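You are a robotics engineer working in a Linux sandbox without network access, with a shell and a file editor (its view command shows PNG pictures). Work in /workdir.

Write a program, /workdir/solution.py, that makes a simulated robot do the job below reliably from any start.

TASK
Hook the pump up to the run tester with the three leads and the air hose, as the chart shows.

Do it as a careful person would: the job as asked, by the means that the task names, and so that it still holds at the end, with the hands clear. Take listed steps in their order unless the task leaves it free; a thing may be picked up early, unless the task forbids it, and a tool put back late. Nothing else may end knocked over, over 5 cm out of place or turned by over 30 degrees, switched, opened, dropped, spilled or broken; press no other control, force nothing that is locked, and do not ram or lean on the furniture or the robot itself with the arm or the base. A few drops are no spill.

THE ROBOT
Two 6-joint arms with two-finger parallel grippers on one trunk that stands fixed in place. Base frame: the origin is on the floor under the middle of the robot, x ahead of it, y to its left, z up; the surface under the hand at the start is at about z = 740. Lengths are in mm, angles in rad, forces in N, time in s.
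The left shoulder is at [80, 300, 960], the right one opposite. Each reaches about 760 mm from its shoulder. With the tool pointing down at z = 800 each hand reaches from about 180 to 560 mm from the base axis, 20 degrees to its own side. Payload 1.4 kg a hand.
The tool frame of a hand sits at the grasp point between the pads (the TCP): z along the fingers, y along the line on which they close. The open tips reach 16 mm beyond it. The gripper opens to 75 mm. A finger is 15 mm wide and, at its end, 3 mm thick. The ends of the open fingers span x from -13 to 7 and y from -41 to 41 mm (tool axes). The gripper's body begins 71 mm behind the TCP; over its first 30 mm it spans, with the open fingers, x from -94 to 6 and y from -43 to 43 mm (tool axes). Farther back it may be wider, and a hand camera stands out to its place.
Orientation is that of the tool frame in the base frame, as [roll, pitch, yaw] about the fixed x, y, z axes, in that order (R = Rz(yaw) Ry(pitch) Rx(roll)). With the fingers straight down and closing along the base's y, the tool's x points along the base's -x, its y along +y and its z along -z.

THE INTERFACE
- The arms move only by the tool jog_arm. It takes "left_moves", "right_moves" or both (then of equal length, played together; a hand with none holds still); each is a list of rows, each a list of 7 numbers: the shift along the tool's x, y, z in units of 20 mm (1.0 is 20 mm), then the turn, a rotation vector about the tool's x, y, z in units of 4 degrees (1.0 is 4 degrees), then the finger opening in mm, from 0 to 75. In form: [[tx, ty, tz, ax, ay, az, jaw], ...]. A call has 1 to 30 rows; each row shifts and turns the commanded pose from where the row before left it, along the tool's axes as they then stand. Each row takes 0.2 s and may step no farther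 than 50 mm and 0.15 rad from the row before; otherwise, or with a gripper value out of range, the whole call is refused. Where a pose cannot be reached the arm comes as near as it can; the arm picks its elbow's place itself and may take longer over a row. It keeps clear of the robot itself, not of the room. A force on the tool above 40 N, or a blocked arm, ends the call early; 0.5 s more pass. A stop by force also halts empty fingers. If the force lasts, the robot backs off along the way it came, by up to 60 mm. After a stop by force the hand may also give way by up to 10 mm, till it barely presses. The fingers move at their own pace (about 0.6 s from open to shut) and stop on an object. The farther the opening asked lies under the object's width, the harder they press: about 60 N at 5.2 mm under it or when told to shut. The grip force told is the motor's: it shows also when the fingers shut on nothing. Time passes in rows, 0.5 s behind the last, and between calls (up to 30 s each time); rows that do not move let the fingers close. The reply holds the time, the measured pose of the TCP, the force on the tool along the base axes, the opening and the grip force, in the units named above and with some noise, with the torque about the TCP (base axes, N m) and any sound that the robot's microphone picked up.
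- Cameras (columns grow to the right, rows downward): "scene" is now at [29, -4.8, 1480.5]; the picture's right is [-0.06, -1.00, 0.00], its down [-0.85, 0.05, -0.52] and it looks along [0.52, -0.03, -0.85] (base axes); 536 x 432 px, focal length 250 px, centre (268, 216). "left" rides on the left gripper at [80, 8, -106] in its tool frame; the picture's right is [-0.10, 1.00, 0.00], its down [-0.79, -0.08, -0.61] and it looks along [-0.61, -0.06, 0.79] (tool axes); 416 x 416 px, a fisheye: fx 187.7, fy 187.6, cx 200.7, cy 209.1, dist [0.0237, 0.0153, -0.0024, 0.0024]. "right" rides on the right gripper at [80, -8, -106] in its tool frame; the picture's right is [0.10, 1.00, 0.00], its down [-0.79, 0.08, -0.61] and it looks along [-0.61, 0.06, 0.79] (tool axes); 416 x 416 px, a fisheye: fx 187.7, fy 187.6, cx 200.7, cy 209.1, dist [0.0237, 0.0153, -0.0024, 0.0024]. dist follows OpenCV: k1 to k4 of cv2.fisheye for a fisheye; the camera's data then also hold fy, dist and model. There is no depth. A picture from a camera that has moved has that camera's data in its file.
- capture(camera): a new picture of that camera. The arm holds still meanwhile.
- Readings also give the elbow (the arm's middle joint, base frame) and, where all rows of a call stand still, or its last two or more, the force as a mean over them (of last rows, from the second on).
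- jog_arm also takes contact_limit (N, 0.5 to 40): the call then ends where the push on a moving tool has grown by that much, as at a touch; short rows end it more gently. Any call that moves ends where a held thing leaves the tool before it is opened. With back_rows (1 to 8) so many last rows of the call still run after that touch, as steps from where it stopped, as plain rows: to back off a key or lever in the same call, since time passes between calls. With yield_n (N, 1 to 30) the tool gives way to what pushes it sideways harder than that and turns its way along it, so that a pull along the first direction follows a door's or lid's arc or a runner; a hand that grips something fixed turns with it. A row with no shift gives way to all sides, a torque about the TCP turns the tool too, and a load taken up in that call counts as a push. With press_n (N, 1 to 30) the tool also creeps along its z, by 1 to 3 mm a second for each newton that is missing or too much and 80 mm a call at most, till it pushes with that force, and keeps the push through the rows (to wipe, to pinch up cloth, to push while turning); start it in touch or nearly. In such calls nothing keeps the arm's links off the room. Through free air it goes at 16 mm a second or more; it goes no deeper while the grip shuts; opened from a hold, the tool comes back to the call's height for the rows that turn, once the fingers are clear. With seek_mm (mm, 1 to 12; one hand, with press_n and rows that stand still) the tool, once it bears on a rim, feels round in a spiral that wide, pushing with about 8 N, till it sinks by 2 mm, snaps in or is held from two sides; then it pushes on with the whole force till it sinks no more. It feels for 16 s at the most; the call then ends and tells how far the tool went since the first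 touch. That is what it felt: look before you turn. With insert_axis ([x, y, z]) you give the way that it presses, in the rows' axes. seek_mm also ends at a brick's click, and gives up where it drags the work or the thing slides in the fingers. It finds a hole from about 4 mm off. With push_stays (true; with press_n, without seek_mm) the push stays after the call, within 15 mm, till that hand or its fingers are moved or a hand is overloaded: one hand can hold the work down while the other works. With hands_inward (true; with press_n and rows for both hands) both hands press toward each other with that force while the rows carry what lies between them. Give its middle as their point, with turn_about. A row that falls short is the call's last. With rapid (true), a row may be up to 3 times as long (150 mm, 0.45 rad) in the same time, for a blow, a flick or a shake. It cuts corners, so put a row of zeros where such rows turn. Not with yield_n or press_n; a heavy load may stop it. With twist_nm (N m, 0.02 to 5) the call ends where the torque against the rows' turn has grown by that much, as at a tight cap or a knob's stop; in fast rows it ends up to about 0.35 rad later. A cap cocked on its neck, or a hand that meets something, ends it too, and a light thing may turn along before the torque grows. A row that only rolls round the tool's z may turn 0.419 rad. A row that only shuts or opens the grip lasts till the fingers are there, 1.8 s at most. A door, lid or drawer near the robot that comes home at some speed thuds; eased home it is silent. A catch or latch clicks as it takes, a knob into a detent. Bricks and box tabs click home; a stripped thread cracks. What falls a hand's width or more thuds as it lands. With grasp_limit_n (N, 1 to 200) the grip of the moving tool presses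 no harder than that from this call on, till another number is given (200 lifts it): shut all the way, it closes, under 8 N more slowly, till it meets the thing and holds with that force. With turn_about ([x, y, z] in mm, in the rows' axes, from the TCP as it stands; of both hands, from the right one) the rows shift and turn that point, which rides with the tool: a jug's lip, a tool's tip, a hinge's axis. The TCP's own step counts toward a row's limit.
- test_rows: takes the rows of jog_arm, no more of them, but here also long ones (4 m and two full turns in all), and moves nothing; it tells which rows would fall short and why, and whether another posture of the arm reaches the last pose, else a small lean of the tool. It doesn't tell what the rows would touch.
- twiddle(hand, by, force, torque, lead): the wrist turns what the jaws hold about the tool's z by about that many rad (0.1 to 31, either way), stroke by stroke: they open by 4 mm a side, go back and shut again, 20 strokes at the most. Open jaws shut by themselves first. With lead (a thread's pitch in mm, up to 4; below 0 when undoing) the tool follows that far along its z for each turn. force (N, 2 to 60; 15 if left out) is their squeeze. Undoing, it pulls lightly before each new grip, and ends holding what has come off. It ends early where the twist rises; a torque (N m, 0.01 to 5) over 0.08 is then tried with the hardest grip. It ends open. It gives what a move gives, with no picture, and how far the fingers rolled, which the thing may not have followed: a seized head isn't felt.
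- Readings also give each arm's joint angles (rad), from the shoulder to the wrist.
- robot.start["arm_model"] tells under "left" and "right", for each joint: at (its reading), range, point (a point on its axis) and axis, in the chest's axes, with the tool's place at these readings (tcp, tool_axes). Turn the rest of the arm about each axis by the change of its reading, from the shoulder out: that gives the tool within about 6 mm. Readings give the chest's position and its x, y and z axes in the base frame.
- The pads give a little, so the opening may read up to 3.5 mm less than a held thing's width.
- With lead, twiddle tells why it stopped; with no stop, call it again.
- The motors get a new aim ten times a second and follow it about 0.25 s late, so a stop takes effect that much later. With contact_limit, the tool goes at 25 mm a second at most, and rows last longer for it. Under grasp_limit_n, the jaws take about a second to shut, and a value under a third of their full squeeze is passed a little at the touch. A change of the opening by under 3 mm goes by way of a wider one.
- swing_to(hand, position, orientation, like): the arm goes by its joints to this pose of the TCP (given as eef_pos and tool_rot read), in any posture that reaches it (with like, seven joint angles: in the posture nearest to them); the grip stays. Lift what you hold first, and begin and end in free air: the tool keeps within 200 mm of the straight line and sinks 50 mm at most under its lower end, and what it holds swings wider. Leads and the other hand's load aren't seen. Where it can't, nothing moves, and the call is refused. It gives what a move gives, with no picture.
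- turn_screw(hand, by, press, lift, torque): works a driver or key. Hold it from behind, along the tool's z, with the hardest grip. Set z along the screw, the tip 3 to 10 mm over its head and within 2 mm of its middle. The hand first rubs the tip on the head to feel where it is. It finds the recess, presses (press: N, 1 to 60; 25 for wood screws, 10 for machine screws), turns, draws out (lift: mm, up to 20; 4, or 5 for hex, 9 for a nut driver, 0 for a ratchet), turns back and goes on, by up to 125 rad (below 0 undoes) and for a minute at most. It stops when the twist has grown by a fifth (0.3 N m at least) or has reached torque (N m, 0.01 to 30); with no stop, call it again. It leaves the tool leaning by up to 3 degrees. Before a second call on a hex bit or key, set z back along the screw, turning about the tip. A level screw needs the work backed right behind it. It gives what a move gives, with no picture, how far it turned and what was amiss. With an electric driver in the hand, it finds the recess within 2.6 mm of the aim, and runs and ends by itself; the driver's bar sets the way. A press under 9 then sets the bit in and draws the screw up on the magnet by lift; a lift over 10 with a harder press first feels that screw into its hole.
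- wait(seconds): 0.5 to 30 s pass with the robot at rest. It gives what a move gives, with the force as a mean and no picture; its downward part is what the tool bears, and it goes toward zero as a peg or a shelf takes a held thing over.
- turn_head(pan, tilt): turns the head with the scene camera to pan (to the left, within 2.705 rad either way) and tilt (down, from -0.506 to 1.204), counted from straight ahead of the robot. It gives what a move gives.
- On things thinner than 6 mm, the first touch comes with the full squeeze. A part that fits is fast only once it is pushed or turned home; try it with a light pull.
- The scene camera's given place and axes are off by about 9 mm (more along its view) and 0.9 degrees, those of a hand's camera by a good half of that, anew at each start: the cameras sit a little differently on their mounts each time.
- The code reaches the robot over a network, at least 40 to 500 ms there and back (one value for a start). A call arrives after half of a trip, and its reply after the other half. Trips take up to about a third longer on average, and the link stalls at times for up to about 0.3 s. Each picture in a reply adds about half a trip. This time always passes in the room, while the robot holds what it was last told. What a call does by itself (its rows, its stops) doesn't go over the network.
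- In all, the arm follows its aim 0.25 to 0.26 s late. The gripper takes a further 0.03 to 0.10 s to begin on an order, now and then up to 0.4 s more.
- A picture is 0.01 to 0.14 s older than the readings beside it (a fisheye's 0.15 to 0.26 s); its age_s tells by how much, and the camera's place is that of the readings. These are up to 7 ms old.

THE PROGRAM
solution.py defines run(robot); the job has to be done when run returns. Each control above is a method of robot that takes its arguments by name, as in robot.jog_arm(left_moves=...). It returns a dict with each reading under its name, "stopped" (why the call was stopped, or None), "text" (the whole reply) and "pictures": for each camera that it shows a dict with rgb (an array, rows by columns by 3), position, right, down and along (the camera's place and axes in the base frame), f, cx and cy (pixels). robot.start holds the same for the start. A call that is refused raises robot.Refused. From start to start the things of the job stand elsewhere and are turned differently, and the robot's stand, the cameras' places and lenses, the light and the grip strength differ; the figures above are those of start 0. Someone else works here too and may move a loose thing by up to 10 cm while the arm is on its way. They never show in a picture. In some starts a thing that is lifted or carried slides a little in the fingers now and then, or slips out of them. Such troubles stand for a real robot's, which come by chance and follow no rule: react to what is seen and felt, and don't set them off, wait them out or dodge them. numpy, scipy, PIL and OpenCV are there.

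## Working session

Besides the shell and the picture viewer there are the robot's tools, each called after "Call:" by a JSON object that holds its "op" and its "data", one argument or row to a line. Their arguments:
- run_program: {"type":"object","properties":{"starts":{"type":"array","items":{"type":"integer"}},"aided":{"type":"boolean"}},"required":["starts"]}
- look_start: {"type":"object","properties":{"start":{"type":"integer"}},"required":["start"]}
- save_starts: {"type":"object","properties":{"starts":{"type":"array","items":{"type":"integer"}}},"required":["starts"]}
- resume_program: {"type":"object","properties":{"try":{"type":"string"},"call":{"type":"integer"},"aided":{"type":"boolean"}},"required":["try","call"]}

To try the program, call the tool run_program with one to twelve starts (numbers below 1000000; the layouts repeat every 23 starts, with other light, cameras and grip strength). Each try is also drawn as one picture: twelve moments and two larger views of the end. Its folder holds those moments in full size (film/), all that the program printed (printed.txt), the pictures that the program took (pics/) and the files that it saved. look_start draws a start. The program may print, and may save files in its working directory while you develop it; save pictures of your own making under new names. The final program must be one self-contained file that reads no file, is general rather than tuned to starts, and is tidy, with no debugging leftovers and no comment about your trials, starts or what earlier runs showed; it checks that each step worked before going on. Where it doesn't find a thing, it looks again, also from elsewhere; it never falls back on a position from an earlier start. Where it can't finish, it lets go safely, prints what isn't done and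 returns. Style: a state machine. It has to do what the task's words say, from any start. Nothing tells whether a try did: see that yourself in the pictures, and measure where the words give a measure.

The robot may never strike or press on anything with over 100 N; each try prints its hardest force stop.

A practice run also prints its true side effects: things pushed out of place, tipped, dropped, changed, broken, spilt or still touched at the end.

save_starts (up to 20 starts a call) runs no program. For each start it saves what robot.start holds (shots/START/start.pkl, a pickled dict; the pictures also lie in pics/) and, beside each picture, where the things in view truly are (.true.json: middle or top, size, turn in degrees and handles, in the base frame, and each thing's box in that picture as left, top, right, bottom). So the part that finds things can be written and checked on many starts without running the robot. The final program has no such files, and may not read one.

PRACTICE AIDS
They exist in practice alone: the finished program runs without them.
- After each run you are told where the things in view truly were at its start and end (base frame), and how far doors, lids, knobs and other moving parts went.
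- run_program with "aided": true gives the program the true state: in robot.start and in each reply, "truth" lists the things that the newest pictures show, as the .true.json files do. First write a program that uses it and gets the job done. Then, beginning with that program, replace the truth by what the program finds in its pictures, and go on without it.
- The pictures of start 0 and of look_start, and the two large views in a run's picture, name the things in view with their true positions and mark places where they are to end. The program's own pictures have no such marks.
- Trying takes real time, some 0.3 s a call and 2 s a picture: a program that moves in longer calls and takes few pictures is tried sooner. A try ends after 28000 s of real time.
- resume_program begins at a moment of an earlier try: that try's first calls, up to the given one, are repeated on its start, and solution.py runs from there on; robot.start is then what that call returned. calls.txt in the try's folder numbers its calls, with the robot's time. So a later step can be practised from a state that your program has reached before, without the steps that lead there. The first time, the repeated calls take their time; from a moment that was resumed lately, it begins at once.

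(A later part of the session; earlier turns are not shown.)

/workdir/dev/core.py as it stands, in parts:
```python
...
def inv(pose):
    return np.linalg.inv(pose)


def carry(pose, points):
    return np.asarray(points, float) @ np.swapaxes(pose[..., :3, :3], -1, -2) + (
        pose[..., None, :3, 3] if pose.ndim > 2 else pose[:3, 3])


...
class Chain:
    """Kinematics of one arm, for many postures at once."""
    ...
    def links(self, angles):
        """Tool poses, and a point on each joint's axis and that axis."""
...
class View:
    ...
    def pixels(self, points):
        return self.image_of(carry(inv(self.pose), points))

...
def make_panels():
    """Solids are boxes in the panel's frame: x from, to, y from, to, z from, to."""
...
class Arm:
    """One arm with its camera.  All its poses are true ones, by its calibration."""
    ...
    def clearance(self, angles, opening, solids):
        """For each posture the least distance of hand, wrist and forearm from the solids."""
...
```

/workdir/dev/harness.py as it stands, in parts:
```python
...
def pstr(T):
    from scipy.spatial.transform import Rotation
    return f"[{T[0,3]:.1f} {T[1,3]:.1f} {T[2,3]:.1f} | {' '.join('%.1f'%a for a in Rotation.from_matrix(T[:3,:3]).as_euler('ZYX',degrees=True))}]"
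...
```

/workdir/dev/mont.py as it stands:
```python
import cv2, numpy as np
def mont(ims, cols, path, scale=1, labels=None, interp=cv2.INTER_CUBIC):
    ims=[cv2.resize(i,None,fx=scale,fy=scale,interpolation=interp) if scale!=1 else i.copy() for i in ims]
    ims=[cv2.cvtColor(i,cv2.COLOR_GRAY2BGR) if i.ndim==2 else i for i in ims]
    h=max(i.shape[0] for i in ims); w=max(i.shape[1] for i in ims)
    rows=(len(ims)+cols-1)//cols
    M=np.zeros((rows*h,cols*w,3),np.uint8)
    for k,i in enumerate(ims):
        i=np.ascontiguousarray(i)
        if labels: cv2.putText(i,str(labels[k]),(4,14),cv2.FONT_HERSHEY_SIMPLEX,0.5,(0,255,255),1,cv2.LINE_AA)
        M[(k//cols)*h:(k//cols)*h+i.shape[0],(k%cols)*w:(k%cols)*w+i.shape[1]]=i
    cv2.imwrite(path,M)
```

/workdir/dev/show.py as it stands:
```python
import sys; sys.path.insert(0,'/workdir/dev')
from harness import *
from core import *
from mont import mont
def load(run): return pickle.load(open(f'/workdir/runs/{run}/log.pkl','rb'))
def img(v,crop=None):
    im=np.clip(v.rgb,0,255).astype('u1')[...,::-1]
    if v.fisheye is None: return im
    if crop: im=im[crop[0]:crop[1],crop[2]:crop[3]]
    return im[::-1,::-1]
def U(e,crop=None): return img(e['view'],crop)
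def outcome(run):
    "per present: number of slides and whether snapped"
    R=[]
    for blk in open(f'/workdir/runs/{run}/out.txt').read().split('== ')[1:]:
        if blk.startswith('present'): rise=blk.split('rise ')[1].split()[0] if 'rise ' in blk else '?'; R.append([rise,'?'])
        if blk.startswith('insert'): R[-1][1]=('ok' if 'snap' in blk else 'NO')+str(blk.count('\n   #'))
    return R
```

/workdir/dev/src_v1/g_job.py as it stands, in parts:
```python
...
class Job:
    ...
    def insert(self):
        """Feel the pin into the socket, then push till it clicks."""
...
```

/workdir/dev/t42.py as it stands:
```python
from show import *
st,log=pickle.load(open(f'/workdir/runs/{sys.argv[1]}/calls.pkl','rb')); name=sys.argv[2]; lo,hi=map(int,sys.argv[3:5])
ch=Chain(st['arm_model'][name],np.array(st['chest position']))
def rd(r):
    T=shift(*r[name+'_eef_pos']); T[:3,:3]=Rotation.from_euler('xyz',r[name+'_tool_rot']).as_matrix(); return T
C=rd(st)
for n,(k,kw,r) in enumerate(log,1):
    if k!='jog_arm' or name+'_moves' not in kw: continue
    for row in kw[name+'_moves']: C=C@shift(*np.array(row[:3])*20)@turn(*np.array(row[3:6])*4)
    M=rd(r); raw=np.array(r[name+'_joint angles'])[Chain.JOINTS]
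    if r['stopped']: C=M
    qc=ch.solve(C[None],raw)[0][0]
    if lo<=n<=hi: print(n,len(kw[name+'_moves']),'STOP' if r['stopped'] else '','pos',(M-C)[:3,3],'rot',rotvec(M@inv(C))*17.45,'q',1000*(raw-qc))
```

```bash
cd /workdir/dev; python3 t42.py 024_start9 right 44 57; python3 - <<'E'
import sys; sys.path.insert(0,'/workdir/dev')
from show import *
L=load('024_start9')
for e in L[-5:]: print(e['n'],e['who'],[pstr(p) for p in e['panels']],e['arms'][1]['fit'],pstr(e['arms'][1]['pose']))
E
```

```text
45 13  pos [-2.5  0.4  0.2] rot [ 8.7 -1.4  1.1] q [  2.2 -13.6  20.7 -11.6  -4.3   2.7]
47 15  pos [ 0.8  1.6 -2.1] rot [-6.2 -2.  -4.8] q [ 4.6 11.8 -6.1 -2.4  8.8  3. ]
49 12  pos [-1.3 -1.8 -0.3] rot [-6.3  0.2  1. ] q [-2.3 -5.8  8.5 -4.9  0.  -7.5]
51 12  pos [-0.4 -1.3  1.7] rot [ 3.3 -7.2  0.8] q [ -1.9 -11.8  11.8  -8.1   1.5  -3.2]
53 14  pos [0.1 0.2 7.3] rot [18.6 -3.9  5.1] q [ -2.6 -94.2 165.7 -90.5  -7.4  -4.5]
55 8  pos [ -6.3  -7.5 -16.8] rot [-30.5  18.2  -5.5] q [ 3.1  6.1 40.7 -9.6  6.5  6.9]
56 30  pos [-0.3 -0.8 -0.3] rot [-1.3  5.2  3.2] q [ 1.2  6.6 -3.3  2.1  4.3 -2.9]
57 1  pos [-0.4 -0.9 -0.5] rot [0.3 6.4 3.2] q [-0.8  6.6 -3.3  2.1  4.3 -2.9]
46 right ['[492.5 272.6 798.5 | -0.3 0.0 0.0]', '[495.0 -18.5 802.3 | -0.1 0.0 0.0]'] [-1.   0.2 -0.5 -2.  -1.1  1.7 -2.7 -2.6 -0.9  0.1  0.2 -0.   1.1] [429.3 -45.8 911.3 | 171.7 45.8 -150.7]
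48 right ['[491.9 271.4 798.1 | -0.4 0.0 0.0]', '[493.6 -19.4 801.7 | -0.2 0.0 0.0]'] [-0.9  0.   0.  -2.6 -0.8  1.9 -2.9 -2.5 -1.   0.1  0.2 -0.   0.8] [460.0 -103.7 918.5 | -137.3 38.3 -153.1]
50 right ['[491.6 271.5 798.1 | -0.4 0.0 0.0]', '[493.5 -19.1 801.7 | -0.3 0.0 0.0]'] [-0.8  0.1 -0.1 -2.4 -0.8  2.  -2.6 -2.6 -1.   0.1  0.2 -0.   0.9] [449.1 -84.3 897.8 | -179.9 65.9 179.9]
52 right ['[491.5 271.7 798.1 | -0.4 0.0 0.0]', '[493.5 -18.9 801.7 | -0.3 0.0 0.0]'] [-0.8  0.2 -0.3 -2.3 -0.8  2.  -2.6 -2.6 -0.9  0.1  0.2 -0.1  0.9] [451.5 -77.3 933.3 | 179.9 30.4 179.5]
54 right ['[491.4 271.7 798.1 | -0.4 0.0 0.0]', '[493.4 -18.8 801.7 | -0.4 0.0 0.0]'] [-0.8  0.2 -0.3 -2.2 -0.8  2.1 -2.6 -2.5 -1.   0.1  0.1 -0.1  0.9] [400.8 211.9 906.8 | -171.1 47.1 178.3]
```

View /workdir/runs/024_start9/film/10_111s.png

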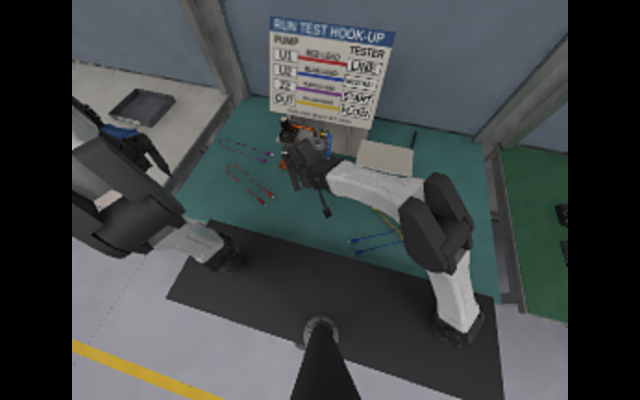

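```bash
cd /workdir; awk '/== survey #374/,/== survey #497/' runs/024_start13/out.txt | cut -c1-210 | head -75
```

```text
== survey #374 t=1113 real=1928 blue lead
  aim air hose [436.5 -164.9 748.0 | -73.0 0.0 0.0] left
== inspect #376 t=1117 real=1936 air hose
  plan plug left cost -4 plug [442.5 -160.4 748.0 | -75.0 0.0 0.0] open 31 lean 49 gx -24.1 -> OUT
   true d [-3.4 -0.2  1. ] z 749.0 yaw 173.0 tilt 82
== pick #379 t=1130 real=1951 air hose
   came [ 1.6  3.4 -1.2]
   came [-0.2  0.4 -1. ]
   < 383 jog_arm {'contact_limit': 7} ["stopped in row 7 (left hand): the force on the tool changed by as much as was asked; the commanded pose now lies on the row's line, as far along as the tool got"]
   < 384 jog_arm {'contact_limit': 7} ["stopped in row 4 (left hand): the force on the tool changed by as much as was asked; the commanded pose now lies on the row's line, as far along as the tool got"]
  touch [ 1.1 -0.9  3.8] [-0.1 -0.1  0. ]
  pressed [ 0.2 -0.1  2.1]
  opening 13.7 grasp [-24.0 0.0 7.8 | 180.0 48.7 180.0]
== bring #387 t=1155 real=2006 air hose
== measure #388 t=1161 real=2032 air hose
   came [ 2.5 -0.3  2.9]
  held z-0.8/p0
  match 0.94
  socket [524.4 235.3 802.8 | -0.2 0.0 0.0] d [-2.3 -0.   0.2] true d [ 1.5 -1.9  0.7] z 806.0 yaw -102.0 tilt 85
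== enter #390 t=1164 real=2046 air hose
   settled [-24.6 -0.5 -0.5 | 0.1 -0.0 0.2]
   settled [-22.9 0.5 1.2 | 0.4 0.1 -0.4]
   #393 bear [-3  0  1] 0 -> [-6.8 0.2 -0.1 | 0.1 1.1 0.3] [-4.1, -0.6, 3.0] 13.6 []
   #394 bear [-4.8  0.2 -0.1] 5 -> [-1.7 0.8 2.0 | -0.1 -0.1 0.3] [-5.6, 0.2, 1.1] 13.6 []
   #395 bear [0.3 0.8 2. ] 9 -> [1.3 0.9 2.4 | -0.2 -0.3 0.2] [-10.6, -0.2, 1.0] 13.6 []
== push #395 t=1176 real=2078 air hose
   #396 bear [3.3 0.9 2.4] 12 -> [2.2 1.1 2.5 | -0.3 0.3 0.4] [-13.5, -0.7, 4.4] 13.6 []
   #397 bear [4.2 0.9 2.4] 15 -> [2.6 1.4 2.1 | -0.3 0.3 0.4] [-16.7, -0.6, 7.3] 13.6 []
   #398 bear [4.6 0.9 2.4] 18 -> [3.2 1.3 1.6 | -0.4 0.4 0.3] [-18.7, -0.4, 8.9] 13.6 []
   #399 bear [5.2 0.9 2.4] 22 -> [3.7 1.5 1.2 | -0.3 0.4 0.4] [-22.3, 0.5, 12.0] 13.6 []
   #400 bear [-1.3  0.4  1.2] 0 -> [1.4 2.6 1.0 | -0.1 -0.0 0.4] [1.3, -1.0, -1.5] 13.6 []
== withdraw #400 t=1185 real=2100 air hose
== measure #401 t=1187 real=2107 air hose
   came [-3.3 -1.5  0.5]
  held z-0.2/p0
  match 0.95
  socket [524.1 236.0 802.9 | -0.2 0.0 0.0] d [-2.6  0.7  0.3] true d [ 2.1 -1.9  0.6] z 804.0 yaw -104.0 tilt 84
== enter #403 t=1189 real=2118 air hose
   settled [-23.8 -0.6 1.1 | 0.4 -0.0 -0.1]
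   settled [-22.6 -0.3 3.0 | -0.0 0.1 -0.2]
   #406 bear [-3.   0.   2.5] 0 -> [-5.4 0.7 0.6 | 0.1 0.6 -0.2] [-3.7, -0.3, 1.3] 13.6 []
   #407 bear [-3.4  0.7  0.6] 5 -> [-1.7 0.5 1.5 | -0.3 -0.2 0.2] [-4.9, -1.0, -0.2] 13.6 []
   #408 bear [0.3 0.5 1.5] 9 -> [0.9 0.5 2.2 | -0.4 0.0 -0.0] [-8.3, -0.1, -1.3] 13.6 []
== push #408 t=1202 real=2152 air hose
   #409 bear [2.9 0.5 2.2] 12 -> [2.5 0.3 2.3 | -0.5 0.3 0.0] [-13.5, -1.6, 2.8] 13.6 []
   #410 bear [4.5 0.5 2.2] 15 -> [3.0 0.4 1.8 | -0.4 0.3 0.0] [-16.2, -0.7, 5.3] 13.6 []
   #411 bear [5.  0.5 2.2] 18 -> [3.7 0.7 1.5 | -0.3 0.6 0.2] [-19.4, -0.2, 7.0] 13.6 []
   #412 bear [5.7 0.5 2.2] 22 -> [4.5 0.7 0.8 | -0.4 0.5 0.1] [-26.7, -0.5, 10.7] 13.6 []
   #413 bear [-0.5  0.2  1.1] 0 -> [1.6 1.1 0.2 | -0.5 0.1 0.0] [2.1, -1.1, -0.7] 13.6 []
== withdraw #413 t=1210 real=2175 air hose
== measure #414 t=1212 real=2182 air hose
   came [-3.1 -2.4  2.5]
  held z0.0/p0
  match 0.95
  socket [524.4 235.9 802.8 | -0.2 0.0 0.0] d [-2.3  0.6  0.2] true d [ 0.8 -1.6  1.2] z 807.0 yaw -103.0 tilt 85
== enter #416 t=1215 real=2195 air hose
   settled [-23.6 0.3 0.6 | -0.1 0.2 -0.1]
   settled [-22.5 2.3 2.9 | 0.3 -0.2 -0.1]
   #419 bear [-3.   1.5  2. ] 0 -> [-5.7 0.9 0.8 | -0.5 0.7 0.2] [-0.8, -1.7, 0.8] 13.6 []
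   #420 bear [-3.7  0.9  0.8] 5 -> [-3.3 0.7 1.4 | -0.6 0.2 0.0] [-5.8, -0.8, 0.1] 13.6 []
   #421 bear [-1.3  0.7  1.4] 9 -> [0.4 0.6 2.3 | -0.5 -0.4 0.1] [-9.2, -0.6, 0.1] 13.6 []
== push #421 t=1227 real=2228 air hose
   #422 bear [2.4 0.6 2.3] 12 -> [1.9 0.6 2.1 | -0.4 0.0 0.0] [-12.2, 0.2, 1.6] 13.6 []
   #423 bear [3.9 0.6 2.3] 15 -> [2.8 0.4 1.6 | -0.5 0.0 0.0] [-15.3, -1.4, 5.5] 13.6 []
   #424 bear [4.8 0.6 2.3] 18 -> [3.3 0.7 1.3 | -0.6 0.1 0.2] [-18.5, -1.0, 7.8] 13.6 []
   #425 bear [5.3 0.6 2.3] 22 -> [4.0 0.9 1.0 | -0.5 0.3 0.2] [-21.2, 0.0, 10.0] 13.6 []
   #426 bear [-1.   0.3  1.1] 0 -> [1.7 2.1 0.4 | -0.3 0.1 0.2] [1.9, -1.3, 0.2] 13.6 []
== withdraw #426 t=1235 real=2251 air hose
== measure #427 t=1237 real=2259 air hose
   came [-3.2 -2.4  1.2]
  held z0.0/p0
  match 0.95
  socket [524.2 235.7 802.8 | -0.2 0.0 0.0] d [-2.4  0.4  0.2] true d [ 1.8 -1.4  0.8] z 805.0 yaw -103.0 tilt 84
== enter #429 t=1240 real=2272 air hose
   settled [-24.0 -1.1 0.3 | -0.1 -0.1 0.2]
```

```bash
cd /workdir; awk '/== survey #384/,/== survey #467/' runs/024_start7/out.txt | cut -c1-210 | head -60
```

```text
== survey #384 t=985 real=1806 blue lead
  aim blue lead [433.9 -148.4 746.5 | -79.0 0.0 0.0] left
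== inspect #386 t=990 real=1814 blue lead
  plan plug left cost -8 plug [434.3 -151.1 746.5 | -75.0 0.0 0.0] open 28.0 lean 49 gx -24.1 -> U2
   true d [-3.2  2.5  2.5] z 749.0 yaw 166.0 tilt 72
== pick #389 t=1002 real=1832 blue lead
   came [ 5.6 -4.  11.6]
   came [ 0.4  0.7 -1.1]
   < 393 jog_arm {'contact_limit': 7} ["stopped in row 8 (left hand): the force on the tool changed by as much as was asked; the commanded pose now lies on the row's line, as far along as the tool got"]
   < 394 jog_arm {'contact_limit': 7} ["stopped in row 6 (left hand): the force on the tool changed by as much as was asked; the commanded pose now lies on the row's line, as far along as the tool got"]
  touch [ 1.4 -6.7  5.8] [ 0.4 -1.9  0.5]
  pressed [ 1.  -4.7  3.2]
  opening 10.8 grasp [-20.0 0.0 9.1 | 180.0 50.1 180.0]
== bring #397 t=1026 real=1898 blue lead
== measure #398 t=1032 real=1915 blue lead
   came [ 2.4 -1.8  2.1]
  held z1.5/p0
  match 0.94
  socket [531.6 241.3 801.4 | -0.6 0.0 0.0] d [-0.3 -0.3  0.3] true d [-5.4  1.9 -0.6] z 804.0 yaw -107.0 tilt 81
== enter #400 t=1035 real=1926 blue lead
   settled [-23.8 0.8 0.4 | -0.3 0.1 0.1]
   settled [-22.9 -0.6 1.7 | 0.1 0.0 -0.0]
   #403 bear [-3  0  1] 0 -> [-8.3 0.7 -3.0 | 0.1 1.3 0.0] [-2.7, 0.1, -0.4] 10.8 []
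   #404 bear [-6.3  0.7 -3. ] 5 -> [-7.0 0.7 -3.1 | -0.1 0.6 0.0] [-6.7, -0.8, 1.1] 10.8 []
   #405 bear [-5.   0.7 -3.1] 9 -> [-6.0 0.7 -3.0 | -0.1 0.4 0.1] [-12.1, 0.2, 1.3] 10.8 []
== push #405 t=1045 real=1957 blue lead
   #406 bear [-4.   0.7 -3. ] 12 -> [-5.7 0.6 -3.2 | -0.3 0.4 -0.0] [-15.7, 0.0, 3.0] 10.8 []
   #407 bear [-3.7  0.7 -3. ] 15 -> [-5.5 1.8 -6.1 | -0.0 0.9 0.1] [-14.7, 0.0, 1.8] 10.8 []
   #408 bear [-3.5  0.7 -3. ] 18 -> [-5.8 1.3 -10.0 | -0.2 1.0 0.1] [-14.7, -0.7, 3.6] 10.8 []
   #409 bear [-10.8   0.3  -1.5] 0 -> [-9.6 1.8 -6.2 | -0.1 0.5 0.1] [1.4, 0.2, -0.6] 10.8 []
== withdraw #409 t=1051 real=1972 blue lead
== measure #410 t=1053 real=1977 blue lead
   came [-1.  -2.6  2.9]
  held z0.0/p0
  match 0.94
  socket [531.6 241.4 801.5 | -0.6 0.0 0.0] d [-0.2 -0.1  0.4] true d [-5.8  1.7 -0.3] z 804.0 yaw -108.0 tilt 81
== enter #412 t=1055 real=1987 blue lead
   settled [-22.9 0.1 2.6 | -0.0 -0.1 -0.0]
   #414 bear [-3.   0.   2.5] 0 -> [-8.1 0.2 -1.3 | -0.1 1.0 0.0] [-2.7, -0.8, 0.5] 10.7 []
   #415 bear [-6.1  0.2 -1.3] 5 -> [-7.0 0.3 -0.6 | -0.2 0.4 0.0] [-5.8, 0.3, 0.1] 10.7 []
   #416 bear [-5.   0.3 -0.6] 9 -> [-6.1 0.2 -0.2 | -0.1 0.2 0.1] [-10.0, 0.7, 1.0] 10.7 []
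== push #416 t=1064 real=2007 blue lead
   #417 bear [-4.1  0.2 -0.2] 12 -> [-5.7 0.2 -0.5 | -0.2 0.3 -0.1] [-14.3, 0.5, 2.2] 10.7 []
   #418 bear [-3.7  0.2 -0.2] 15 -> [-5.5 0.9 -1.0 | 0.0 0.3 0.1] [-13.8, -0.4, 2.9] 10.7 []
   #419 bear [-3.5  0.2 -0.2] 18 -> [-5.7 0.3 -6.6 | 0.0 0.7 0.2] [-15.3, -0.2, 3.3] 10.7 []
   #420 bear [-10.7   0.1  -0.1] 0 -> [-11.1 1.4 -4.5 | -0.3 0.7 0.0] [-0.3, -0.8, -2.4] 10.7 []
== withdraw #420 t=1070 real=2021 blue lead
== measure #421 t=1071 real=2026 blue lead
   came [-1.1 -1.6  3.2]
  held z0.0/p0
  match 0.94
  socket [531.5 241.2 801.5 | -0.6 0.0 0.0] d [-0.3 -0.4  0.4] true d [-5.6  2.   0. ] z 805.0 yaw -108.0 tilt 81
== enter #423 t=1074 real=2037 blue lead
   settled [-22.7 0.3 2.0 | -0.3 0.1 -0.1]
   settled [-23.5 2.5 1.8 | 0.1 -0.1 -0.1]
   settled [-22.9 0.6 2.3 | 0.2 -0.2 0.4]
   #427 bear [-3.   1.5  2. ] 0 -> [-8.0 1.7 -3.3 | -0.3 1.4 -0.1] [-2.7, -0.5, 1.2] 10.7 []
   #428 bear [-6.   1.7 -3.3] 5 -> [-6.8 1.9 -3.1 | -0.2 0.7 -0.1] [-7.0, 0.5, 0.4] 10.7 []
   #429 bear [-4.8  1.9 -3.1] 9 -> [-5.6 2.7 -2.1 | -0.0 0.5 -0.1] [-10.8, 0.0, 0.9] 10.7 []
== push #429 t=1086 real=2074 blue lead
```

```bash
cd /workdir/dev; cat show.py; python3 aims.py 1 024_start13 024_start7 024_start5 024_start8 024_start10 | cut -c1-170; grep -h "true d" ../runs/024_start{13,7,5,8,10}/out.txt | grep socket | sed 's/.*true d//' | awk '{print $NF}' | sort | uniq -c
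```

```text
import sys; sys.path.insert(0,'/workdir/dev')
from harness import *
from core import *
from mont import mont
def load(run): return pickle.load(open(f'/workdir/runs/{run}/log.pkl','rb'))
def img(v,crop=None):
    im=np.clip(v.rgb,0,255).astype('u1')[...,::-1]
    if v.fisheye is None: return im
    if crop: im=im[crop[0]:crop[1],crop[2]:crop[3]]
    return im[::-1,::-1]
def U(e,crop=None): return img(e['view'],crop)
def outcome(run):
    "per present: number of slides and whether snapped"
    R=[]
    for blk in open(f'/workdir/runs/{run}/out.txt').read().split('== ')[1:]:
        if blk.startswith('present'): rise=blk.split('rise ')[1].split()[0] if 'rise ' in blk else '?'; R.append([rise,'?'])
        if blk.startswith('insert'): R[-1][1]=('ok' if 'snap' in blk else 'NO')+str(blk.count('\n   #'))
    return R
13 81 L Z2 0 d [-2.9 -0.7  0.6] err [-6.4 -0.5  2.5] yaw 1 0.97 set [-22.3  -0.1   0.8] b0 [-6.6  0.9 -1.6] OK
13 103 L STAR 0 d [-2.8 -1.1  1.9] err [-0.3 -0.1  1.1] yaw 4 0.93 set [-24.5   0.5   0.3] b0 [-9.2  0.2 -2.7] OK
13 126 R FLOW 0 d [-0.6  2.1 -1.4] err [ 1.6 -0.2  0.1] yaw 0 0.96 set [-21.0   0.9   1.5] b0 [-14.3   1.2  -8.2] miss
13 131 R FLOW 1 d [-0.5  1.9 -1.4] err [1.1 0.5 0.7] yaw 1 0.96 set [-23.2  -0.1   2.0] b0 [-10.6  -0.9  -1.2] OK
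13 260 L U1 0 d [-1.7 -0.4 -0.2] err [-4.2  0.3  1.2] yaw 0 0.96 set [-22.3  -0.5   1.2] b0 [-6.0  0.3 -1.4] OK
13 298 L LINE 0 d [-2.6 -1.5  1.1] err [-4.7 -0.0  1.8] yaw -13 0.89 set [-23.4  -0.1   2.8] b0 [-6.4  0.1 -2.0] OK
13 322 R NEUT 0 d [-0.6  2.2 -0.0] err [ 1.3 -0.5  1.3] yaw 8 0.89 set [-24.2   0.0   0.3] b0 [-9.4 -0.9 -2.9] OK
13 363 L U2 0 d [-1.6  0.9  0.0] err [-5.1  0.4  2.2] yaw 0 0.95 set [-22.8   0.3   0.0] b0 [-7.3 -0.7 -1.4] OK
13 388 L OUT 0 d [-2.3 -0.0  0.2] err [-4.6 -0.6  1.5] yaw -12 0.94 set [-22.9   0.5   1.2] b0 [-6.8  0.2 -0.1] miss
13 401 L OUT 1 d [-2.6  0.7  0.3] err [-4.3  0.1  1.5] yaw -14 0.95 set [-22.6  -0.3   3.0] b0 [-5.4  0.7  0.6] miss
13 485 L OUT 0 d [-2.6  0.5  0.3] err [-7.2 -0.1  3.0] yaw 0 0.95 set [-24.4  -0.1   1.9] b0 [-4.9  1.2 -2.3] OK
t7 89 L Z2 0 d [-2.0 -0.5  0.6] err [-1.0 -0.7  1.4] yaw 1 0.99 set [-22.8  -0.1   0.4] b0 [-8.0  0.7 -1.0] OK
t7 134 R STAR 0 d [-3.6  0.2 -0.5] err [-10.3  -0.8  -3.2] yaw 3 0.95 set [-24.9   0.4   1.2] b0 [-2.3  1.0  3.1] OK
t7 195 R FLOW 0 d [-1.2  0.8  0.1] err [-0.8  0.2  1.0] yaw -1 0.96 set [-23.4   0.0   0.8] b0 [-8.6 -0.6 -1.0] OK
t7 233 L OUT 0 d [-1.4 -0.5  0.6] err [-4.1 -0.4 -0.2] yaw -1 0.98 set [-23.9  -0.7   0.7] b0 [-5.8  0.3  0.7] OK
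t7 255 L U1 0 d [-0.2 -0.0  0.1] err [ 0.7 -1.1 -0.2] yaw 2 0.97 set [-23.3   0.3   1.0] b0 [-7.4  0.5 -0.6] OK
t7 293 L LINE 0 d [-2.9 -1.4  2.7] err [ 2.1 -0.1  0.4] yaw 0 0.89 set [-23.0  -0.0   1.4] b0 [-9.9  1.1 -0.3] OK
t7 316 R NEUT 0 d [-1.2  1.3  0.7] err [-0.4 -0.1  0.4] yaw 1 0.88 set [-22.0   0.2   1.7] b0 [-8.7 -0.9 -0.8] OK
t7 398 L U2 0 d [-0.3 -0.3  0.3] err [-4.3 -0.8 -1.2] yaw -17 0.94 set [-22.9  -0.6   1.7] b0 [-8.3  0.7 -3.0] miss
t7 410 L U2 1 d [-0.2 -0.1  0.4] err [-4.7 -0.9 -0.8] yaw -18 0.94 set [-22.9   0.1   2.6] b0 [-8.1  0.2 -1.3] miss
t7 482 L U2 0 d [-1.0 -0.4  0.3] err [-2.8 -0.9  0.1] yaw -17 0.96 set [-22.8  -0.3   2.0] b0 [-11.2   0.7  -4.8] miss
t7 493 L U2 1 d [-0.5 -0.2  0.3] err [-2.0 -0.3  0.2] yaw -17 0.95 set [-24.4   0.0   2.5] b0 [-9.6 -0.4  2.0] miss
t7 561 L U2 0 d [-1.0 -0.3  0.4] err [-0.0  0.0  0.8] yaw 1 0.94 set [-23.3   0.4   1.0] b0 [-6.8  0.4 -0.7] OK
t5 124 L Z2 0 d [-2.8 -1.2  0.9] err [-2.1  0.2  1.0] yaw -2 0.97 set [-23.0   0.2   0.2] b0 [-8.2  1.3 -1.6] OK
t5 145 L STAR 0 d [-4.1 -1.0  5.2] err [-0.5  1.5  1.3] yaw 0 0.96 set [-22.4   0.3   0.5] b0 [-9.1  0.8 -1.5] OK
t5 169 L U1 0 d [-2.0 -0.6 -0.3] err [1.2 1.0 0.3] yaw -1 0.96 set [-23.8   0.7   1.2] b0 [-8.2  0.8 -1.1] OK
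t5 191 L LINE 0 d [-2.9 -1.8  7.1] err [1.1 1.2 1.5] yaw 0 0.94 set [-23.5   0.0   0.9] b0 [-8.9  1.7 -1.6] OK
t5 215 R FLOW 0 d [-1.6  1.9 -2.0] err [-5.6  1.6  0.9] yaw 3 0.90 set [-23.1  -0.0   0.5] b0 [-5.9 -0.3 -2.0] OK
t5 278 L OUT 0 d [-1.4 -1.3  1.0] err [-3.4  0.5  2.2] yaw 7 0.96 set [-23.8   0.9   0.6] b0 [-7.5  1.3  1.5] miss
t5 290 L OUT 1 d [-1.3 -1.3  1.0] err [-3.8  0.8  1.7] yaw 6 0.96 set [-23.6  -0.5   2.6] b0 [-8.9  0.9 -3.7] miss
t5 485 L OUT 0 d [-2.4 -2.3  0.8] err [-5.5 -0.5  1.5] yaw 5 0.96 set [-21.3   0.6  -0.0] b0 [-5.5  1.1 -0.5] OK
t5 563 L U2 0 d [-1.6 -1.4 -0.5] err [-2.7  0.1  0.3] yaw 1 0.93 set [-22.9  -0.4   0.2] b0 [-7.1 -0.0 -0.7] OK
t5 602 R NEUT 0 d [-1.3  3.2 -1.0] err [-0.5  1.3  0.4] yaw -1 0.86 set [-23.5  -0.3   0.2] b0 [-12.3   1.4  -5.8] miss
t5 609 R NEUT 1 d [-0.7  3.1 -1.2] err [ 0.2  1.4 -0.1] yaw -1 0.89 set [-23.8   0.1   2.0] b0 [-9.2 -0.3 -0.9] OK
t8 69 L Z2 0 d [-1.7 -0.7 -0.8] err [-1.6 -1.5  0.2] yaw 2 0.99 set [-22.1  -0.6   1.3] b0 [-7.4  1.1 -1.6] OK
t8 93 L STAR 0 d [-0.1 -1.8  1.2] err [-0.7 -0.7 -0.1] yaw -2 0.97 set [-23.7   0.1   0.9] b0 [-7.9  0.6 -0.9] OK
t8 146 R FLOW 0 d [ 0.3 -0.9 -2.5] err [ 5.2 -0.4 -0.7] yaw 4 0.86 set [-23.0   3.7   1.7] b0 [-17.8   2.7  -9.8] miss
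t8 153 R FLOW 1 d [ 0.5 -1.6 -2.6] err [ 5.6 -0.5 -0.5] yaw 2 0.89 set [-22.8   2.0   2.5] b0 [-18.0   1.4  -8.6] miss
t8 201 L U1 0 d [-0.6 -1.1 -0.8] err [-0.3 -2.1 -0.1] yaw 1 0.98 set [-23.6  -0.3   0.7] b0 [-7.8  1.2 -0.6] OK
t8 225 L LINE 0 d [ 0.9 -2.2  3.4] err [-0.6 -0.8  1.0] yaw 1 0.95 set [-22.3  -0.1  -0.1] b0 [-9.3  1.1 -1.6] OK
t8 263 R NEUT 0 d [-1.3  2.0 -1.0] err [-0.1 -1.3  0.3] yaw 1 0.96 set [-23.3   0.4   1.9] b0 [-8.9 -0.8 -1.0] OK
t8 305 L U2 0 d [-0.4 -0.8 -0.5] err [-3.0 -1.3 -3.7] yaw -84 0.97 set [-23.0   0.3   1.4] b0 [-9.1  0.3 -3.0] miss
t8 319 L U2 1 d [ 0.0 -1.2 -1.5] err [-2.2 -0.8 -5.3] yaw 71 0.95 set [-22.6   0.3   1.8] b0 [-9.0  0.4 -0.7] miss
t8 404 L U2 0 d [ 0.3 -1.0 -0.5] err [-7.4 -1.6  1.5] yaw -1 0.97 set [-23.2   0.3   1.2] b0 [-4.8  0.8 -0.9] OK
t8 426 R OUT 0 d [0.0 0.0 0.0] err [ 1.6 -4.5 -3.1] yaw 0 0.37 set [-23.4  -0.7   2.4] b0 [-14.0   1.3  -4.8] miss
t8 435 R OUT 1 d [0.0 0.0 0.0] err [ 2.0 -4.2 -3.0] yaw 2 0.51 set [-21.7   0.0   2.5] b0 [-13.7   0.8  -1.3] miss
t8 522 L OUT 0 d [-0.3 -1.5 -0.2] err [-6.4 -1.6  2.2] yaw 0 0.98 set [-22.6   0.4  -0.4] b0 [-4.8  1.2 -1.5] OK
10 104 L Z2 0 d [-2.7 -0.2  0.1] err [-3.0  0.0  1.3] yaw 5 0.99 set [-22.1  -0.4  -0.3] b0 [-8.1  1.0 -1.5] OK
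10 142 L STAR 0 d [-3.7 -1.3  5.4] err [1.8 0.0 0.3] yaw 0 0.95 set [-23.4   0.0   2.0] b0 [-10.8   1.5   0.1] OK
10 164 R NEUT 0 d [-2.3  1.2 -0.2] err [-0.6 -0.3  0.5] yaw -1 0.97 set [-23.1   0.4   1.4] b0 [-12.1  -0.7  -1.4] OK
10 278 R FLOW 0 d [-2.0  1.4  0.1] err [0.5 0.5 1.1] yaw 0 0.92 set [-22.9   0.5  -0.1] b0 [-9.2 -0.6 -0.9] OK
10 302 R OUT 0 d [0.0 0.0 0.0] err [ 1.4 -2.4 -4.1] yaw 2 0.66 set [-22.6   0.6   0.7] b0 [-14.1   0.7  -2.1] miss
10 309 R OUT 1 d [0.0 0.0 0.0] err [ 1.4 -2.5 -4.7] yaw 3 0.49 set [-22.4   0.6   1.7] b0 [-13.5   0.2  -0.8] miss
10 332 R OUT 4 d [0.0 0.0 0.0] err [ 1.0 -2.3 -4.0] yaw 4 0.75 set [-22.9   0.4   4.9] b0 [-10.5   1.4   4.5] OK
10 377 L U1 0 d [-0.6 -0.9 -0.3] err [ 1.0 -0.6 -0.2] yaw 3 0.97 set [-24.2   0.2   1.3] b0 [-8.6  0.9 -0.2] OK
10 424 L LINE 0 d [-2.9 -1.9  3.6] err [ 1.2  0.4 -0.0] yaw 0 0.75 set [-22.7   0.7   0.8] b0 [-10.6   1.0  -0.3] OK
      1 72
      4 73
      2 74
      2 79
      3 80
      5 81
      1 82
      4 83
      3 84
      3 85
      1 86
      1 87
      1 88
      2 89
     29 90
     17 91
      3 92
      2 93
      1 94
      1 95
```

```bash
cd /workdir/dev; cat held.py mont.py; python3 - <<'E'
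import sys; sys.path.insert(0,'/workdir/dev')
from show import *
ims=[];labs=[]
for run,ns in (('024_start13',(389,364)),('024_start7',(399,483,562,135)),('024_start5',(279,486)),('024_start8',(306,147,427)),('024_start10',(303,))):
    L=load(run)
    for n in ns:
        e=min((e for e in L if e['tag']=='measure'),key=lambda e:abs(e['n']-n-1))
        v=e['view']; a=e['arms'][e['who']=='right']
        P=a['pose']@inv(e['plan']['grasp']); c=v.pixels(carry(P,[-12,0,0])).astype(int)
        T=[t for t in e['truth'] if 'plug' in t['name']]; t=min(T,key=lambda t:np.linalg.norm(np.array(t['centre'])-P[:3,3]))
        im=img(v,(c[1]-50,c[1]+50,c[0]-50,c[0]+50)); ims.append(cv2.resize(im,(300,300),interpolation=cv2.INTER_CUBIC)); labs.append(f"{run[9:]} {e['n']} tilt {t.get('tilt')} yaw {t.get('yaw')}")
print(t)
mont(ims,4,'/workdir/v/a.png',1,labs)
E
```

```text
import sys; sys.path.insert(0,'/workdir/dev')
from show import *
def samples(runs):
    for run in runs:
        for e in load(run):
            if e['tag']!='present': continue
            a=e['arms'][e['who']=='right']; P=a['pose']@inv(e['plan']['grasp']); c=(P@shift(-12))[:3,3]
            T=[t for t in e['truth'] if 'plug' in t['name'] and e['lead'].split()[0].replace('air','hose') in t['name']]
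            t=min(T,key=lambda t:np.linalg.norm(np.array(t['centre'])-c)) if T else None
            v=e['view']; v.rgb=v.rgb.astype('f4'); v.free=v.free.astype('f4')
            lead=[l for l in make_leads() if l.name==e['lead']][0]
            plug=v.pose@inv(v.in_tool@a['mount'])@inv(e['plan']['grasp'])
            yield dict(run=run,e=e,view=v,lead=lead,plug=plug,t=t,arm=a)
OLD=('011_start0','011_start1','011_start4','016_start0','016_start1','016_start3','016_start6')
if __name__=='__main__':
    S=list(samples(OLD)); pickle.dump(S,open('/workdir/dev/held.pkl','wb'))
    S.sort(key=lambda s:s['t']['tilt']); ims=[];labs=[]
    for s in S:
        z,y=np.mgrid[16:-20:-0.2,16:-16:-0.2]
        im=s['view'].sample(s['view'].rgb,carry(s['plug'],np.stack([0*z-24,y,z],-1)),cv2.INTER_CUBIC)*s['arm']['balance']
        im=(255*(np.clip(im,0,255)/255)**0.6).astype('u1')[...,::-1].copy()
        for k in range(0,360,20): cv2.circle(im,(int(80+32.5*np.cos(np.radians(k))),int(80+32.5*np.sin(np.radians(k)))),0,(255,255,255),1)
        ims.append(im); labs.append(f"{s['t']['tilt']} {s['run'][-1]}/{s['e']['n']}")
    mont(ims,9,'/workdir/v/a.png',1,labs)
import cv2, numpy as np
def mont(ims, cols, path, scale=1, labels=None, interp=cv2.INTER_CUBIC):
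    ims=[cv2.resize(i,None,fx=scale,fy=scale,interpolation=interp) if scale!=1 else i.copy() for i in ims]
    ims=[cv2.cvtColor(i,cv2.COLOR_GRAY2BGR) if i.ndim==2 else i for i in ims]
    h=max(i.shape[0] for i in ims); w=max(i.shape[1] for i in ims)
    rows=(len(ims)+cols-1)//cols
    M=np.zeros((rows*h,cols*w,3),np.uint8)
    for k,i in enumerate(ims):
        i=np.ascontiguousarray(i)
        if labels: cv2.putText(i,str(labels[k]),(4,14),cv2.FONT_HERSHEY_SIMPLEX,0.5,(0,255,255),1,cv2.LINE_AA)
        M[(k//cols)*h:(k//cols)*h+i.shape[0],(k%cols)*w:(k%cols)*w+i.shape[1]]=i
    cv2.imwrite(path,M)
{'name': 'hose plug', 'centre': [490.0, 134.0, 794.0], 'size': [16.0, 16.0, 50.0], 'yaw': -88.0, 'tilt': 91, 'foot_top_z': [783.0, 804.0]}
```

View /workdir/v/a.png

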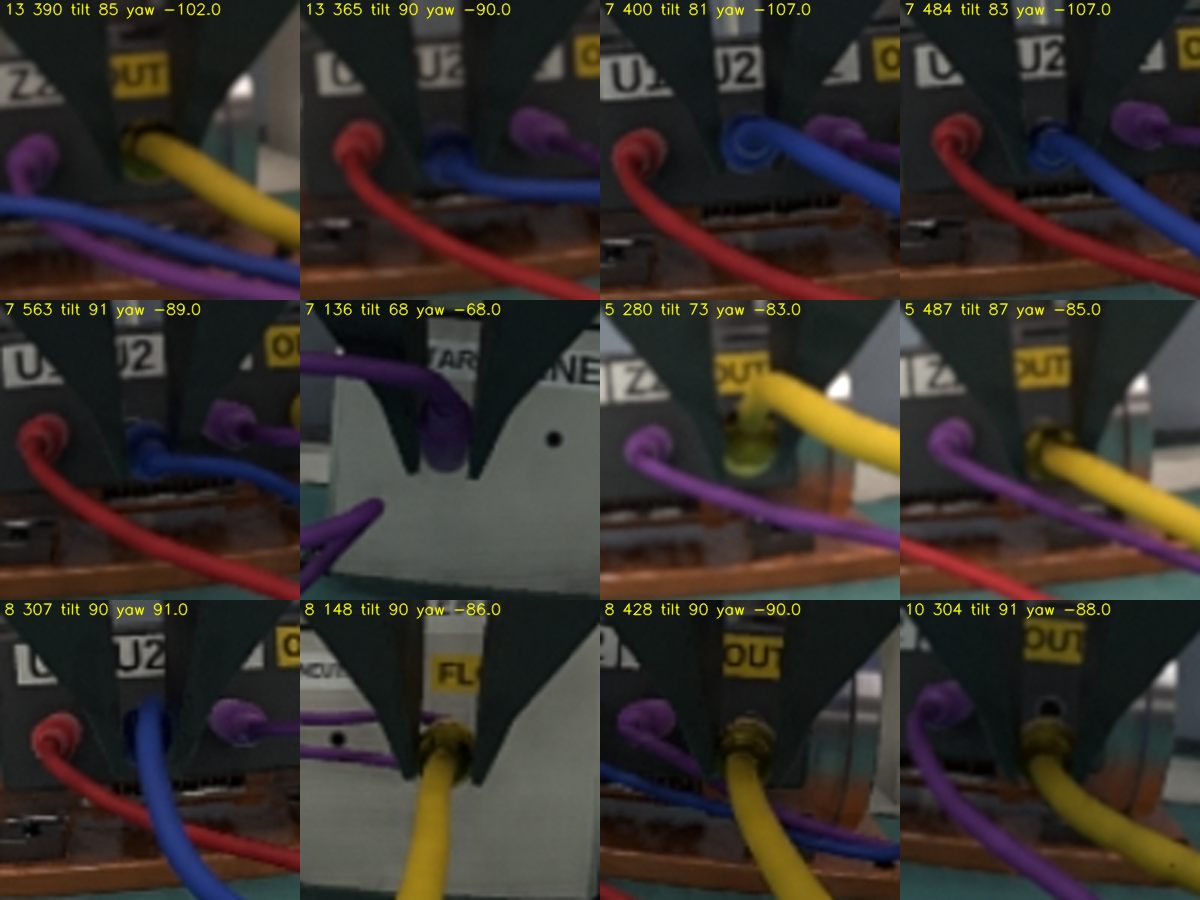

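```bash
cd /workdir; awk '/== survey #103/,/== survey #133/' runs/024_start8/out.txt | cut -c1-330; python3 - <<'E'
import pickle,numpy as np
st,L=pickle.load(open('runs/024_start8/calls.pkl','rb'))
for i,(k,kw,r) in enumerate(L):
    if 104<=i<115 and k=='jog_arm': print(i+1,k,len(kw.get('right_moves',[])),r.get('t'),r.get('right_eef_pos'),r.get('right_tool_rot'),r.get('right_joint angles'),r.get('right_force'),r.get('right_elbow'))
E
grep -l leant runs/02*/out.txt; grep PUMP dev/lib.py | head -3 | cut -c1-600
```

```text
== survey #103 t=250 real=483 purple lead
  aim air hose [346.2 -107.8 748.0 | 120.0 0.0 0.0] right
== inspect #105 t=257 real=501 air hose
  plan plug right cost 16 plug [344.6 -100.2 748.0 | 118.0 0.0 0.0] open 31 lean 49 gx -24.1 -> FLOW
   true d [-1.2  8.8 -1. ] z 747.0 yaw 30.0 tilt 90
== pick #108 t=275 real=527 air hose
   < 110 jog_arm {} ['the right forearm leant on something, up to 14 N']
   came [11.6 -0.6 16.8]
   < 111 jog_arm {} ['the right forearm leant on something, up to 21 N']
   came [13.3 -1.7 12.5]
   < 112 jog_arm {} ['the right forearm leant on something, up to 27 N']
   came [13.9 -0.7 10.9]
   < 113 jog_arm {'contact_limit': 7} ['the right forearm leant on something, up to 34 N', 'stopped in row 7 (right hand): the arm was blocked (forearm on something outside); the commanded pose is now the measured one']
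   < 114 jog_arm {'contact_limit': 7} ['the right forearm leant on something, up to 22 N', "stopped in row 12 (right hand): the force on the tool changed by as much as was asked; the commanded pose now lies on the row's line, as far along as the tool got"]
  touch [34.8  5.2 23.1] [ 5.7  2.  -4.9]
pick: the fingers came down on something
== get_clear #114 t=296 real=552 air hose
== survey #115 t=298 real=554 air hose
  aim air hose [346.0 -107.5 748.0 | 121.0 0.0 0.0] right
== inspect #118 t=306 real=579 air hose
  plan move right cost 44 plug [343.6 -99.4 748.0 | 120.0 0.0 0.0] open 30 lean 25 gx -18.8 -> [422.0 35.0 748.0 | 30.0 0.0 0.0]
   true d [-0.6  7.8 -1. ] z 747.0 yaw 30.0 tilt 90
== pick #121 t=325 real=607 air hose
   came [ 0.4 -2.5 -3.1]
   came [-0.6 -1.3  1.1]
   < 125 jog_arm {'contact_limit': 7} ["stopped in row 9 (right hand): the force on the tool changed by as much as was asked; the commanded pose now lies on the row's line, as far along as the tool got"]
  touch [-0.7 -0.8 -2.3] [-0.5  0.   0.5]
  pressed [-1.1 -1.4 -3.7]
  opening 13.9 grasp [-18.8 0.0 9.5 | 180.0 25.0 180.0]
== lay_down #128 t=345 real=632 air hose
   < 131 jog_arm {'contact_limit': 7} ["stopped in row 5 (right hand): the force on the tool changed by as much as was asked; the commanded pose now lies on the row's line, as far along as the tool got"]
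  touch [-5.8 -3.5 -2. ] [ 0.6  1.1 -0.3]
== get_clear #131 t=355 real=661 air hose
== survey #133 t=358 real=668 air hose
106 jog_arm 30 273.9 [319.6, -51.3, 866.1] [-3.091, 0.059, -1.115] [0.86, 0.407, 0.0, 1.787, 0.878, 1.538, -1.162] [-1.4, -3.4, 0.1] [139.7, -204.9, 1200.8]
107 jog_arm 4 275.4 [306.6, -33.9, 818.2] [-3.1, 0.051, -1.014] [0.922, 0.503, 0.0, 1.854, 0.728, 1.538, -1.204] [0.1, 0.5, 0.2] [149.9, -184.5, 1190.8]
109 jog_arm 15 281.8 [359.3, -107.4, 806.5] [-3.032, 0.855, -0.967] [0.295, 0.606, 0.0, 1.874, 0.85, 0.724, -1.915] [0.6, 1.2, 0.0] [223.5, -252.1, 1175.4]
110 jog_arm 11 284.8 [368.4, -109.1, 796.5] [-2.967, 0.866, -0.928] [0.274, 0.634, 0.0, 1.883, 0.791, 0.703, -1.936] [-1.1, -1.1, 2.7] [229.1, -252.6, 1173.1]
111 jog_arm 11 287.7 [369.8, -109.5, 792.3] [-2.967, 0.852, -0.935] [0.278, 0.637, 0.0, 1.892, 0.763, 0.716, -1.918] [-0.9, -1.7, 6.0] [229.9, -252.0, 1173.5]
112 jog_arm 11 290.6 [370.4, -108.5, 790.8] [-2.969, 0.85, -0.935] [0.281, 0.642, 0.0, 1.888, 0.756, 0.717, -1.913] [-5.5, -1.3, 8.2] [231.4, -250.0, 1170.6]
113 jog_arm 12 292.6 [383.0, -104.3, 789.7] [-2.878, 0.827, -0.874] [0.281, 0.641, 0.0, 1.895, 0.682, 0.714, -1.906] [-0.5, 1.3, 1.0] [231.5, -253.3, 1173.4]
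114 jog_arm 13 295.7 [391.0, -102.1, 787.1] [-2.852, 0.815, -0.855] [0.283, 0.654, 0.0, 1.881, 0.656, 0.717, -1.901] [0.4, -0.6, 0.6] [231.2, -250.0, 1170.4]
115 jog_arm 5 297.5 [387.3, -103.7, 828.3] [-2.868, 0.822, -0.862] [0.281, 0.559, 0.0, 1.843, 0.81, 0.717, -1.911] [-0.9, -0.2, -1.0] [213.0, -259.3, 1185.0]
runs/024_start8/out.txt
PUMP={0:(587,72),1:(587,272),2:(587,122),3:(587,122),4:(537,122),5:(587,222),6:(537,172),7:(587,222),8:(537,172),9:(537,222),10:(587,172),11:(587,222),12:(587,222),13:(587,272),14:(587,272),15:(587,222),16:(537,222),17:(537,172),18:(587,72),19:(587,122),20:(537,172),21:(587,272),22:(587,122)}
```

```bash
cd /workdir/dev; python3 - <<'E'
import sys; sys.path.insert(0,'/workdir/dev')
from show import *
st,C=pickle.load(open('../runs/024_start8/calls.pkl','rb'))
L=load('024_start8'); e=[e for e in L if e['n']<=108][-1]
ch=Chain(st['arm_model']['right'],np.array(st['chest position']))
print([pstr(p) for p in e['panels']]); a=e['arms'][1]; print(a['fit'])
P=make_panels()
for p,q in zip(P,e['panels']): p.pose=q
arm=Arm.__new__(Arm); arm.chain=ch; arm.bias=a['bias']
for n in (109,110,111,112,113,114):
    q=np.array(C[n-1][2]['right_joint angles'])[Chain.JOINTS]
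    T,pts,ax=ch.links(q+a['bias']); print(n,pts[0,2:].round().tolist(),ax[0,3:].round(2).tolist(),arm.clearance(q[None],31,[(p.pose,p.solids) for p in P]))
for t in e['truth']: print(t)
E
ls ../runs/024_start8/film; grep -A12 -i "side effects\|truly" ../runs/024_start8/printed.txt | head -30
```

```text
['[487.1 209.4 800.5 | -1.6 0.0 0.0]', '[480.7 -80.5 801.0 | -1.5 0.0 0.0]']
[-1.3  1.6 -1.4  2.6  1.6  0.8  1.  -0.3  2.2 -0.7  0.3  0.   0.2]
109 [[230.0, -252.0, 1173.0], [420.0, -200.0, 1016.0], [440.0, -194.0, 934.0], [391.0, -181.0, 920.0]] [[-0.27, 0.96, -0.0], [-0.94, -0.26, 0.24], [-0.35, 0.66, -0.66]] [8.8]
110 [[237.0, -255.0, 1168.0], [422.0, -207.0, 1004.0], [444.0, -202.0, 923.0], [395.0, -187.0, 909.0]] [[-0.25, 0.97, -0.0], [-0.95, -0.24, 0.22], [-0.32, 0.68, -0.65]] [5.3]
111 [[237.0, -254.0, 1168.0], [420.0, -206.0, 1001.0], [443.0, -200.0, 921.0], [395.0, -186.0, 905.0]] [[-0.25, 0.97, 0.0], [-0.95, -0.25, 0.2], [-0.32, 0.68, -0.66]] [5.5]
112 [[238.0, -253.0, 1167.0], [421.0, -205.0, 1000.0], [444.0, -199.0, 920.0], [396.0, -185.0, 904.0]] [[-0.26, 0.97, 0.0], [-0.95, -0.25, 0.19], [-0.31, 0.68, -0.67]] [4.4]
113 [[238.0, -253.0, 1167.0], [420.0, -205.0, 999.0], [448.0, -197.0, 921.0], [401.0, -183.0, 902.0]] [[-0.26, 0.97, 0.0], [-0.96, -0.25, 0.13], [-0.27, 0.69, -0.67]] [-3.]
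114 [[240.0, -252.0, 1165.0], [422.0, -204.0, 997.0], [453.0, -195.0, 920.0], [406.0, -181.0, 900.0]] [[-0.26, 0.97, -0.0], [-0.96, -0.26, 0.1], [-0.25, 0.69, -0.68]] [-6.5]
{'name': 'red test lead', 'centre': [318.0, 233.0, 743.0], 'corners': [[355.0, 118.0, 746.0], [393.0, 139.0, 746.0], [281.0, 330.0, 742.0], [257.0, 314.0, 742.0]], 'top_z': 746.0}
{'name': 'red plug', 'centre': [365.0, 98.0, 746.0], 'size': [13.0, 13.0, 50.0], 'yaw': 28.0, 'tilt': 90, 'foot_top_z': [738.0, 754.0]}
{'name': 'red plug', 'centre': [404.0, 118.0, 746.0], 'size': [13.0, 13.0, 50.0], 'yaw': 28.0, 'tilt': 90, 'foot_top_z': [738.0, 754.0]}
{'name': 'blue test lead', 'centre': [338.0, -288.0, 743.0], 'corners': [[385.0, -378.0, 742.0], [409.0, -359.0, 742.0], [286.0, -179.0, 746.0], [250.0, -206.0, 746.0]], 'top_z': 746.0}
{'name': 'blue plug', 'centre': [237.0, -187.0, 746.0], 'size': [13.0, 13.0, 50.0], 'yaw': 36.0, 'tilt': 90, 'foot_top_z': [738.0, 754.0]}
{'name': 'blue plug', 'centre': [272.0, -161.0, 746.0], 'size': [13.0, 13.0, 50.0], 'yaw': 36.0, 'tilt': 90, 'foot_top_z': [738.0, 754.0]}
{'name': 'purple test lead', 'centre': [360.0, 50.0, 773.0], 'corners': [[282.0, 44.0, 742.0], [446.0, -68.0, 803.0], [446.0, 166.0, 802.0], [282.0, 64.0, 744.0]], 'top_z': 803.0}
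{'name': 'purple plug', 'centre': [469.0, 166.0, 802.0], 'size': [13.0, 13.0, 50.0], 'yaw': 91.0, 'tilt': 91, 'foot_top_z': [793.0, 811.0]}
{'name': 'purple plug', 'centre': [469.0, -68.0, 802.0], 'size': [13.0, 13.0, 50.0], 'yaw': 88.0, 'tilt': 89, 'foot_top_z': [793.0, 811.0]}
{'name': 'yellow air hose', 'centre': [438.0, -213.0, 744.0], 'corners': [[482.0, -313.0, 743.0], [507.0, -295.0, 743.0], [399.0, -100.0, 747.0], [361.0, -122.0, 747.0]], 'top_z': 748.0}
{'name': 'hose plug', 'centre': [349.0, -102.0, 747.0], 'size': [16.0, 16.0, 50.0], 'yaw': 30.0, 'tilt': 90, 'foot_top_z': [737.0, 758.0]}
{'name': 'hose plug', 'centre': [387.0, -80.0, 747.0], 'size': [16.0, 16.0, 50.0], 'yaw': 30.0, 'tilt': 90, 'foot_top_z': [737.0, 758.0]}
{'name': 'finished twin pump', 'centre': [537.0, 172.0, 859.0], 'size': [204.0, 114.0, 215.0], 'yaw': -90.0, 'tilt': 0, 'foot_top_z': [752.0, 967.0]}
00_0s.png
01_87s.png
02_151s.png
03_291s.png
04_524s.png
05_659s.png
06_856s.png
07_1019s.png
08_1281s.png
09_1491s.png
10_1586s.png
11_1718s.png
```

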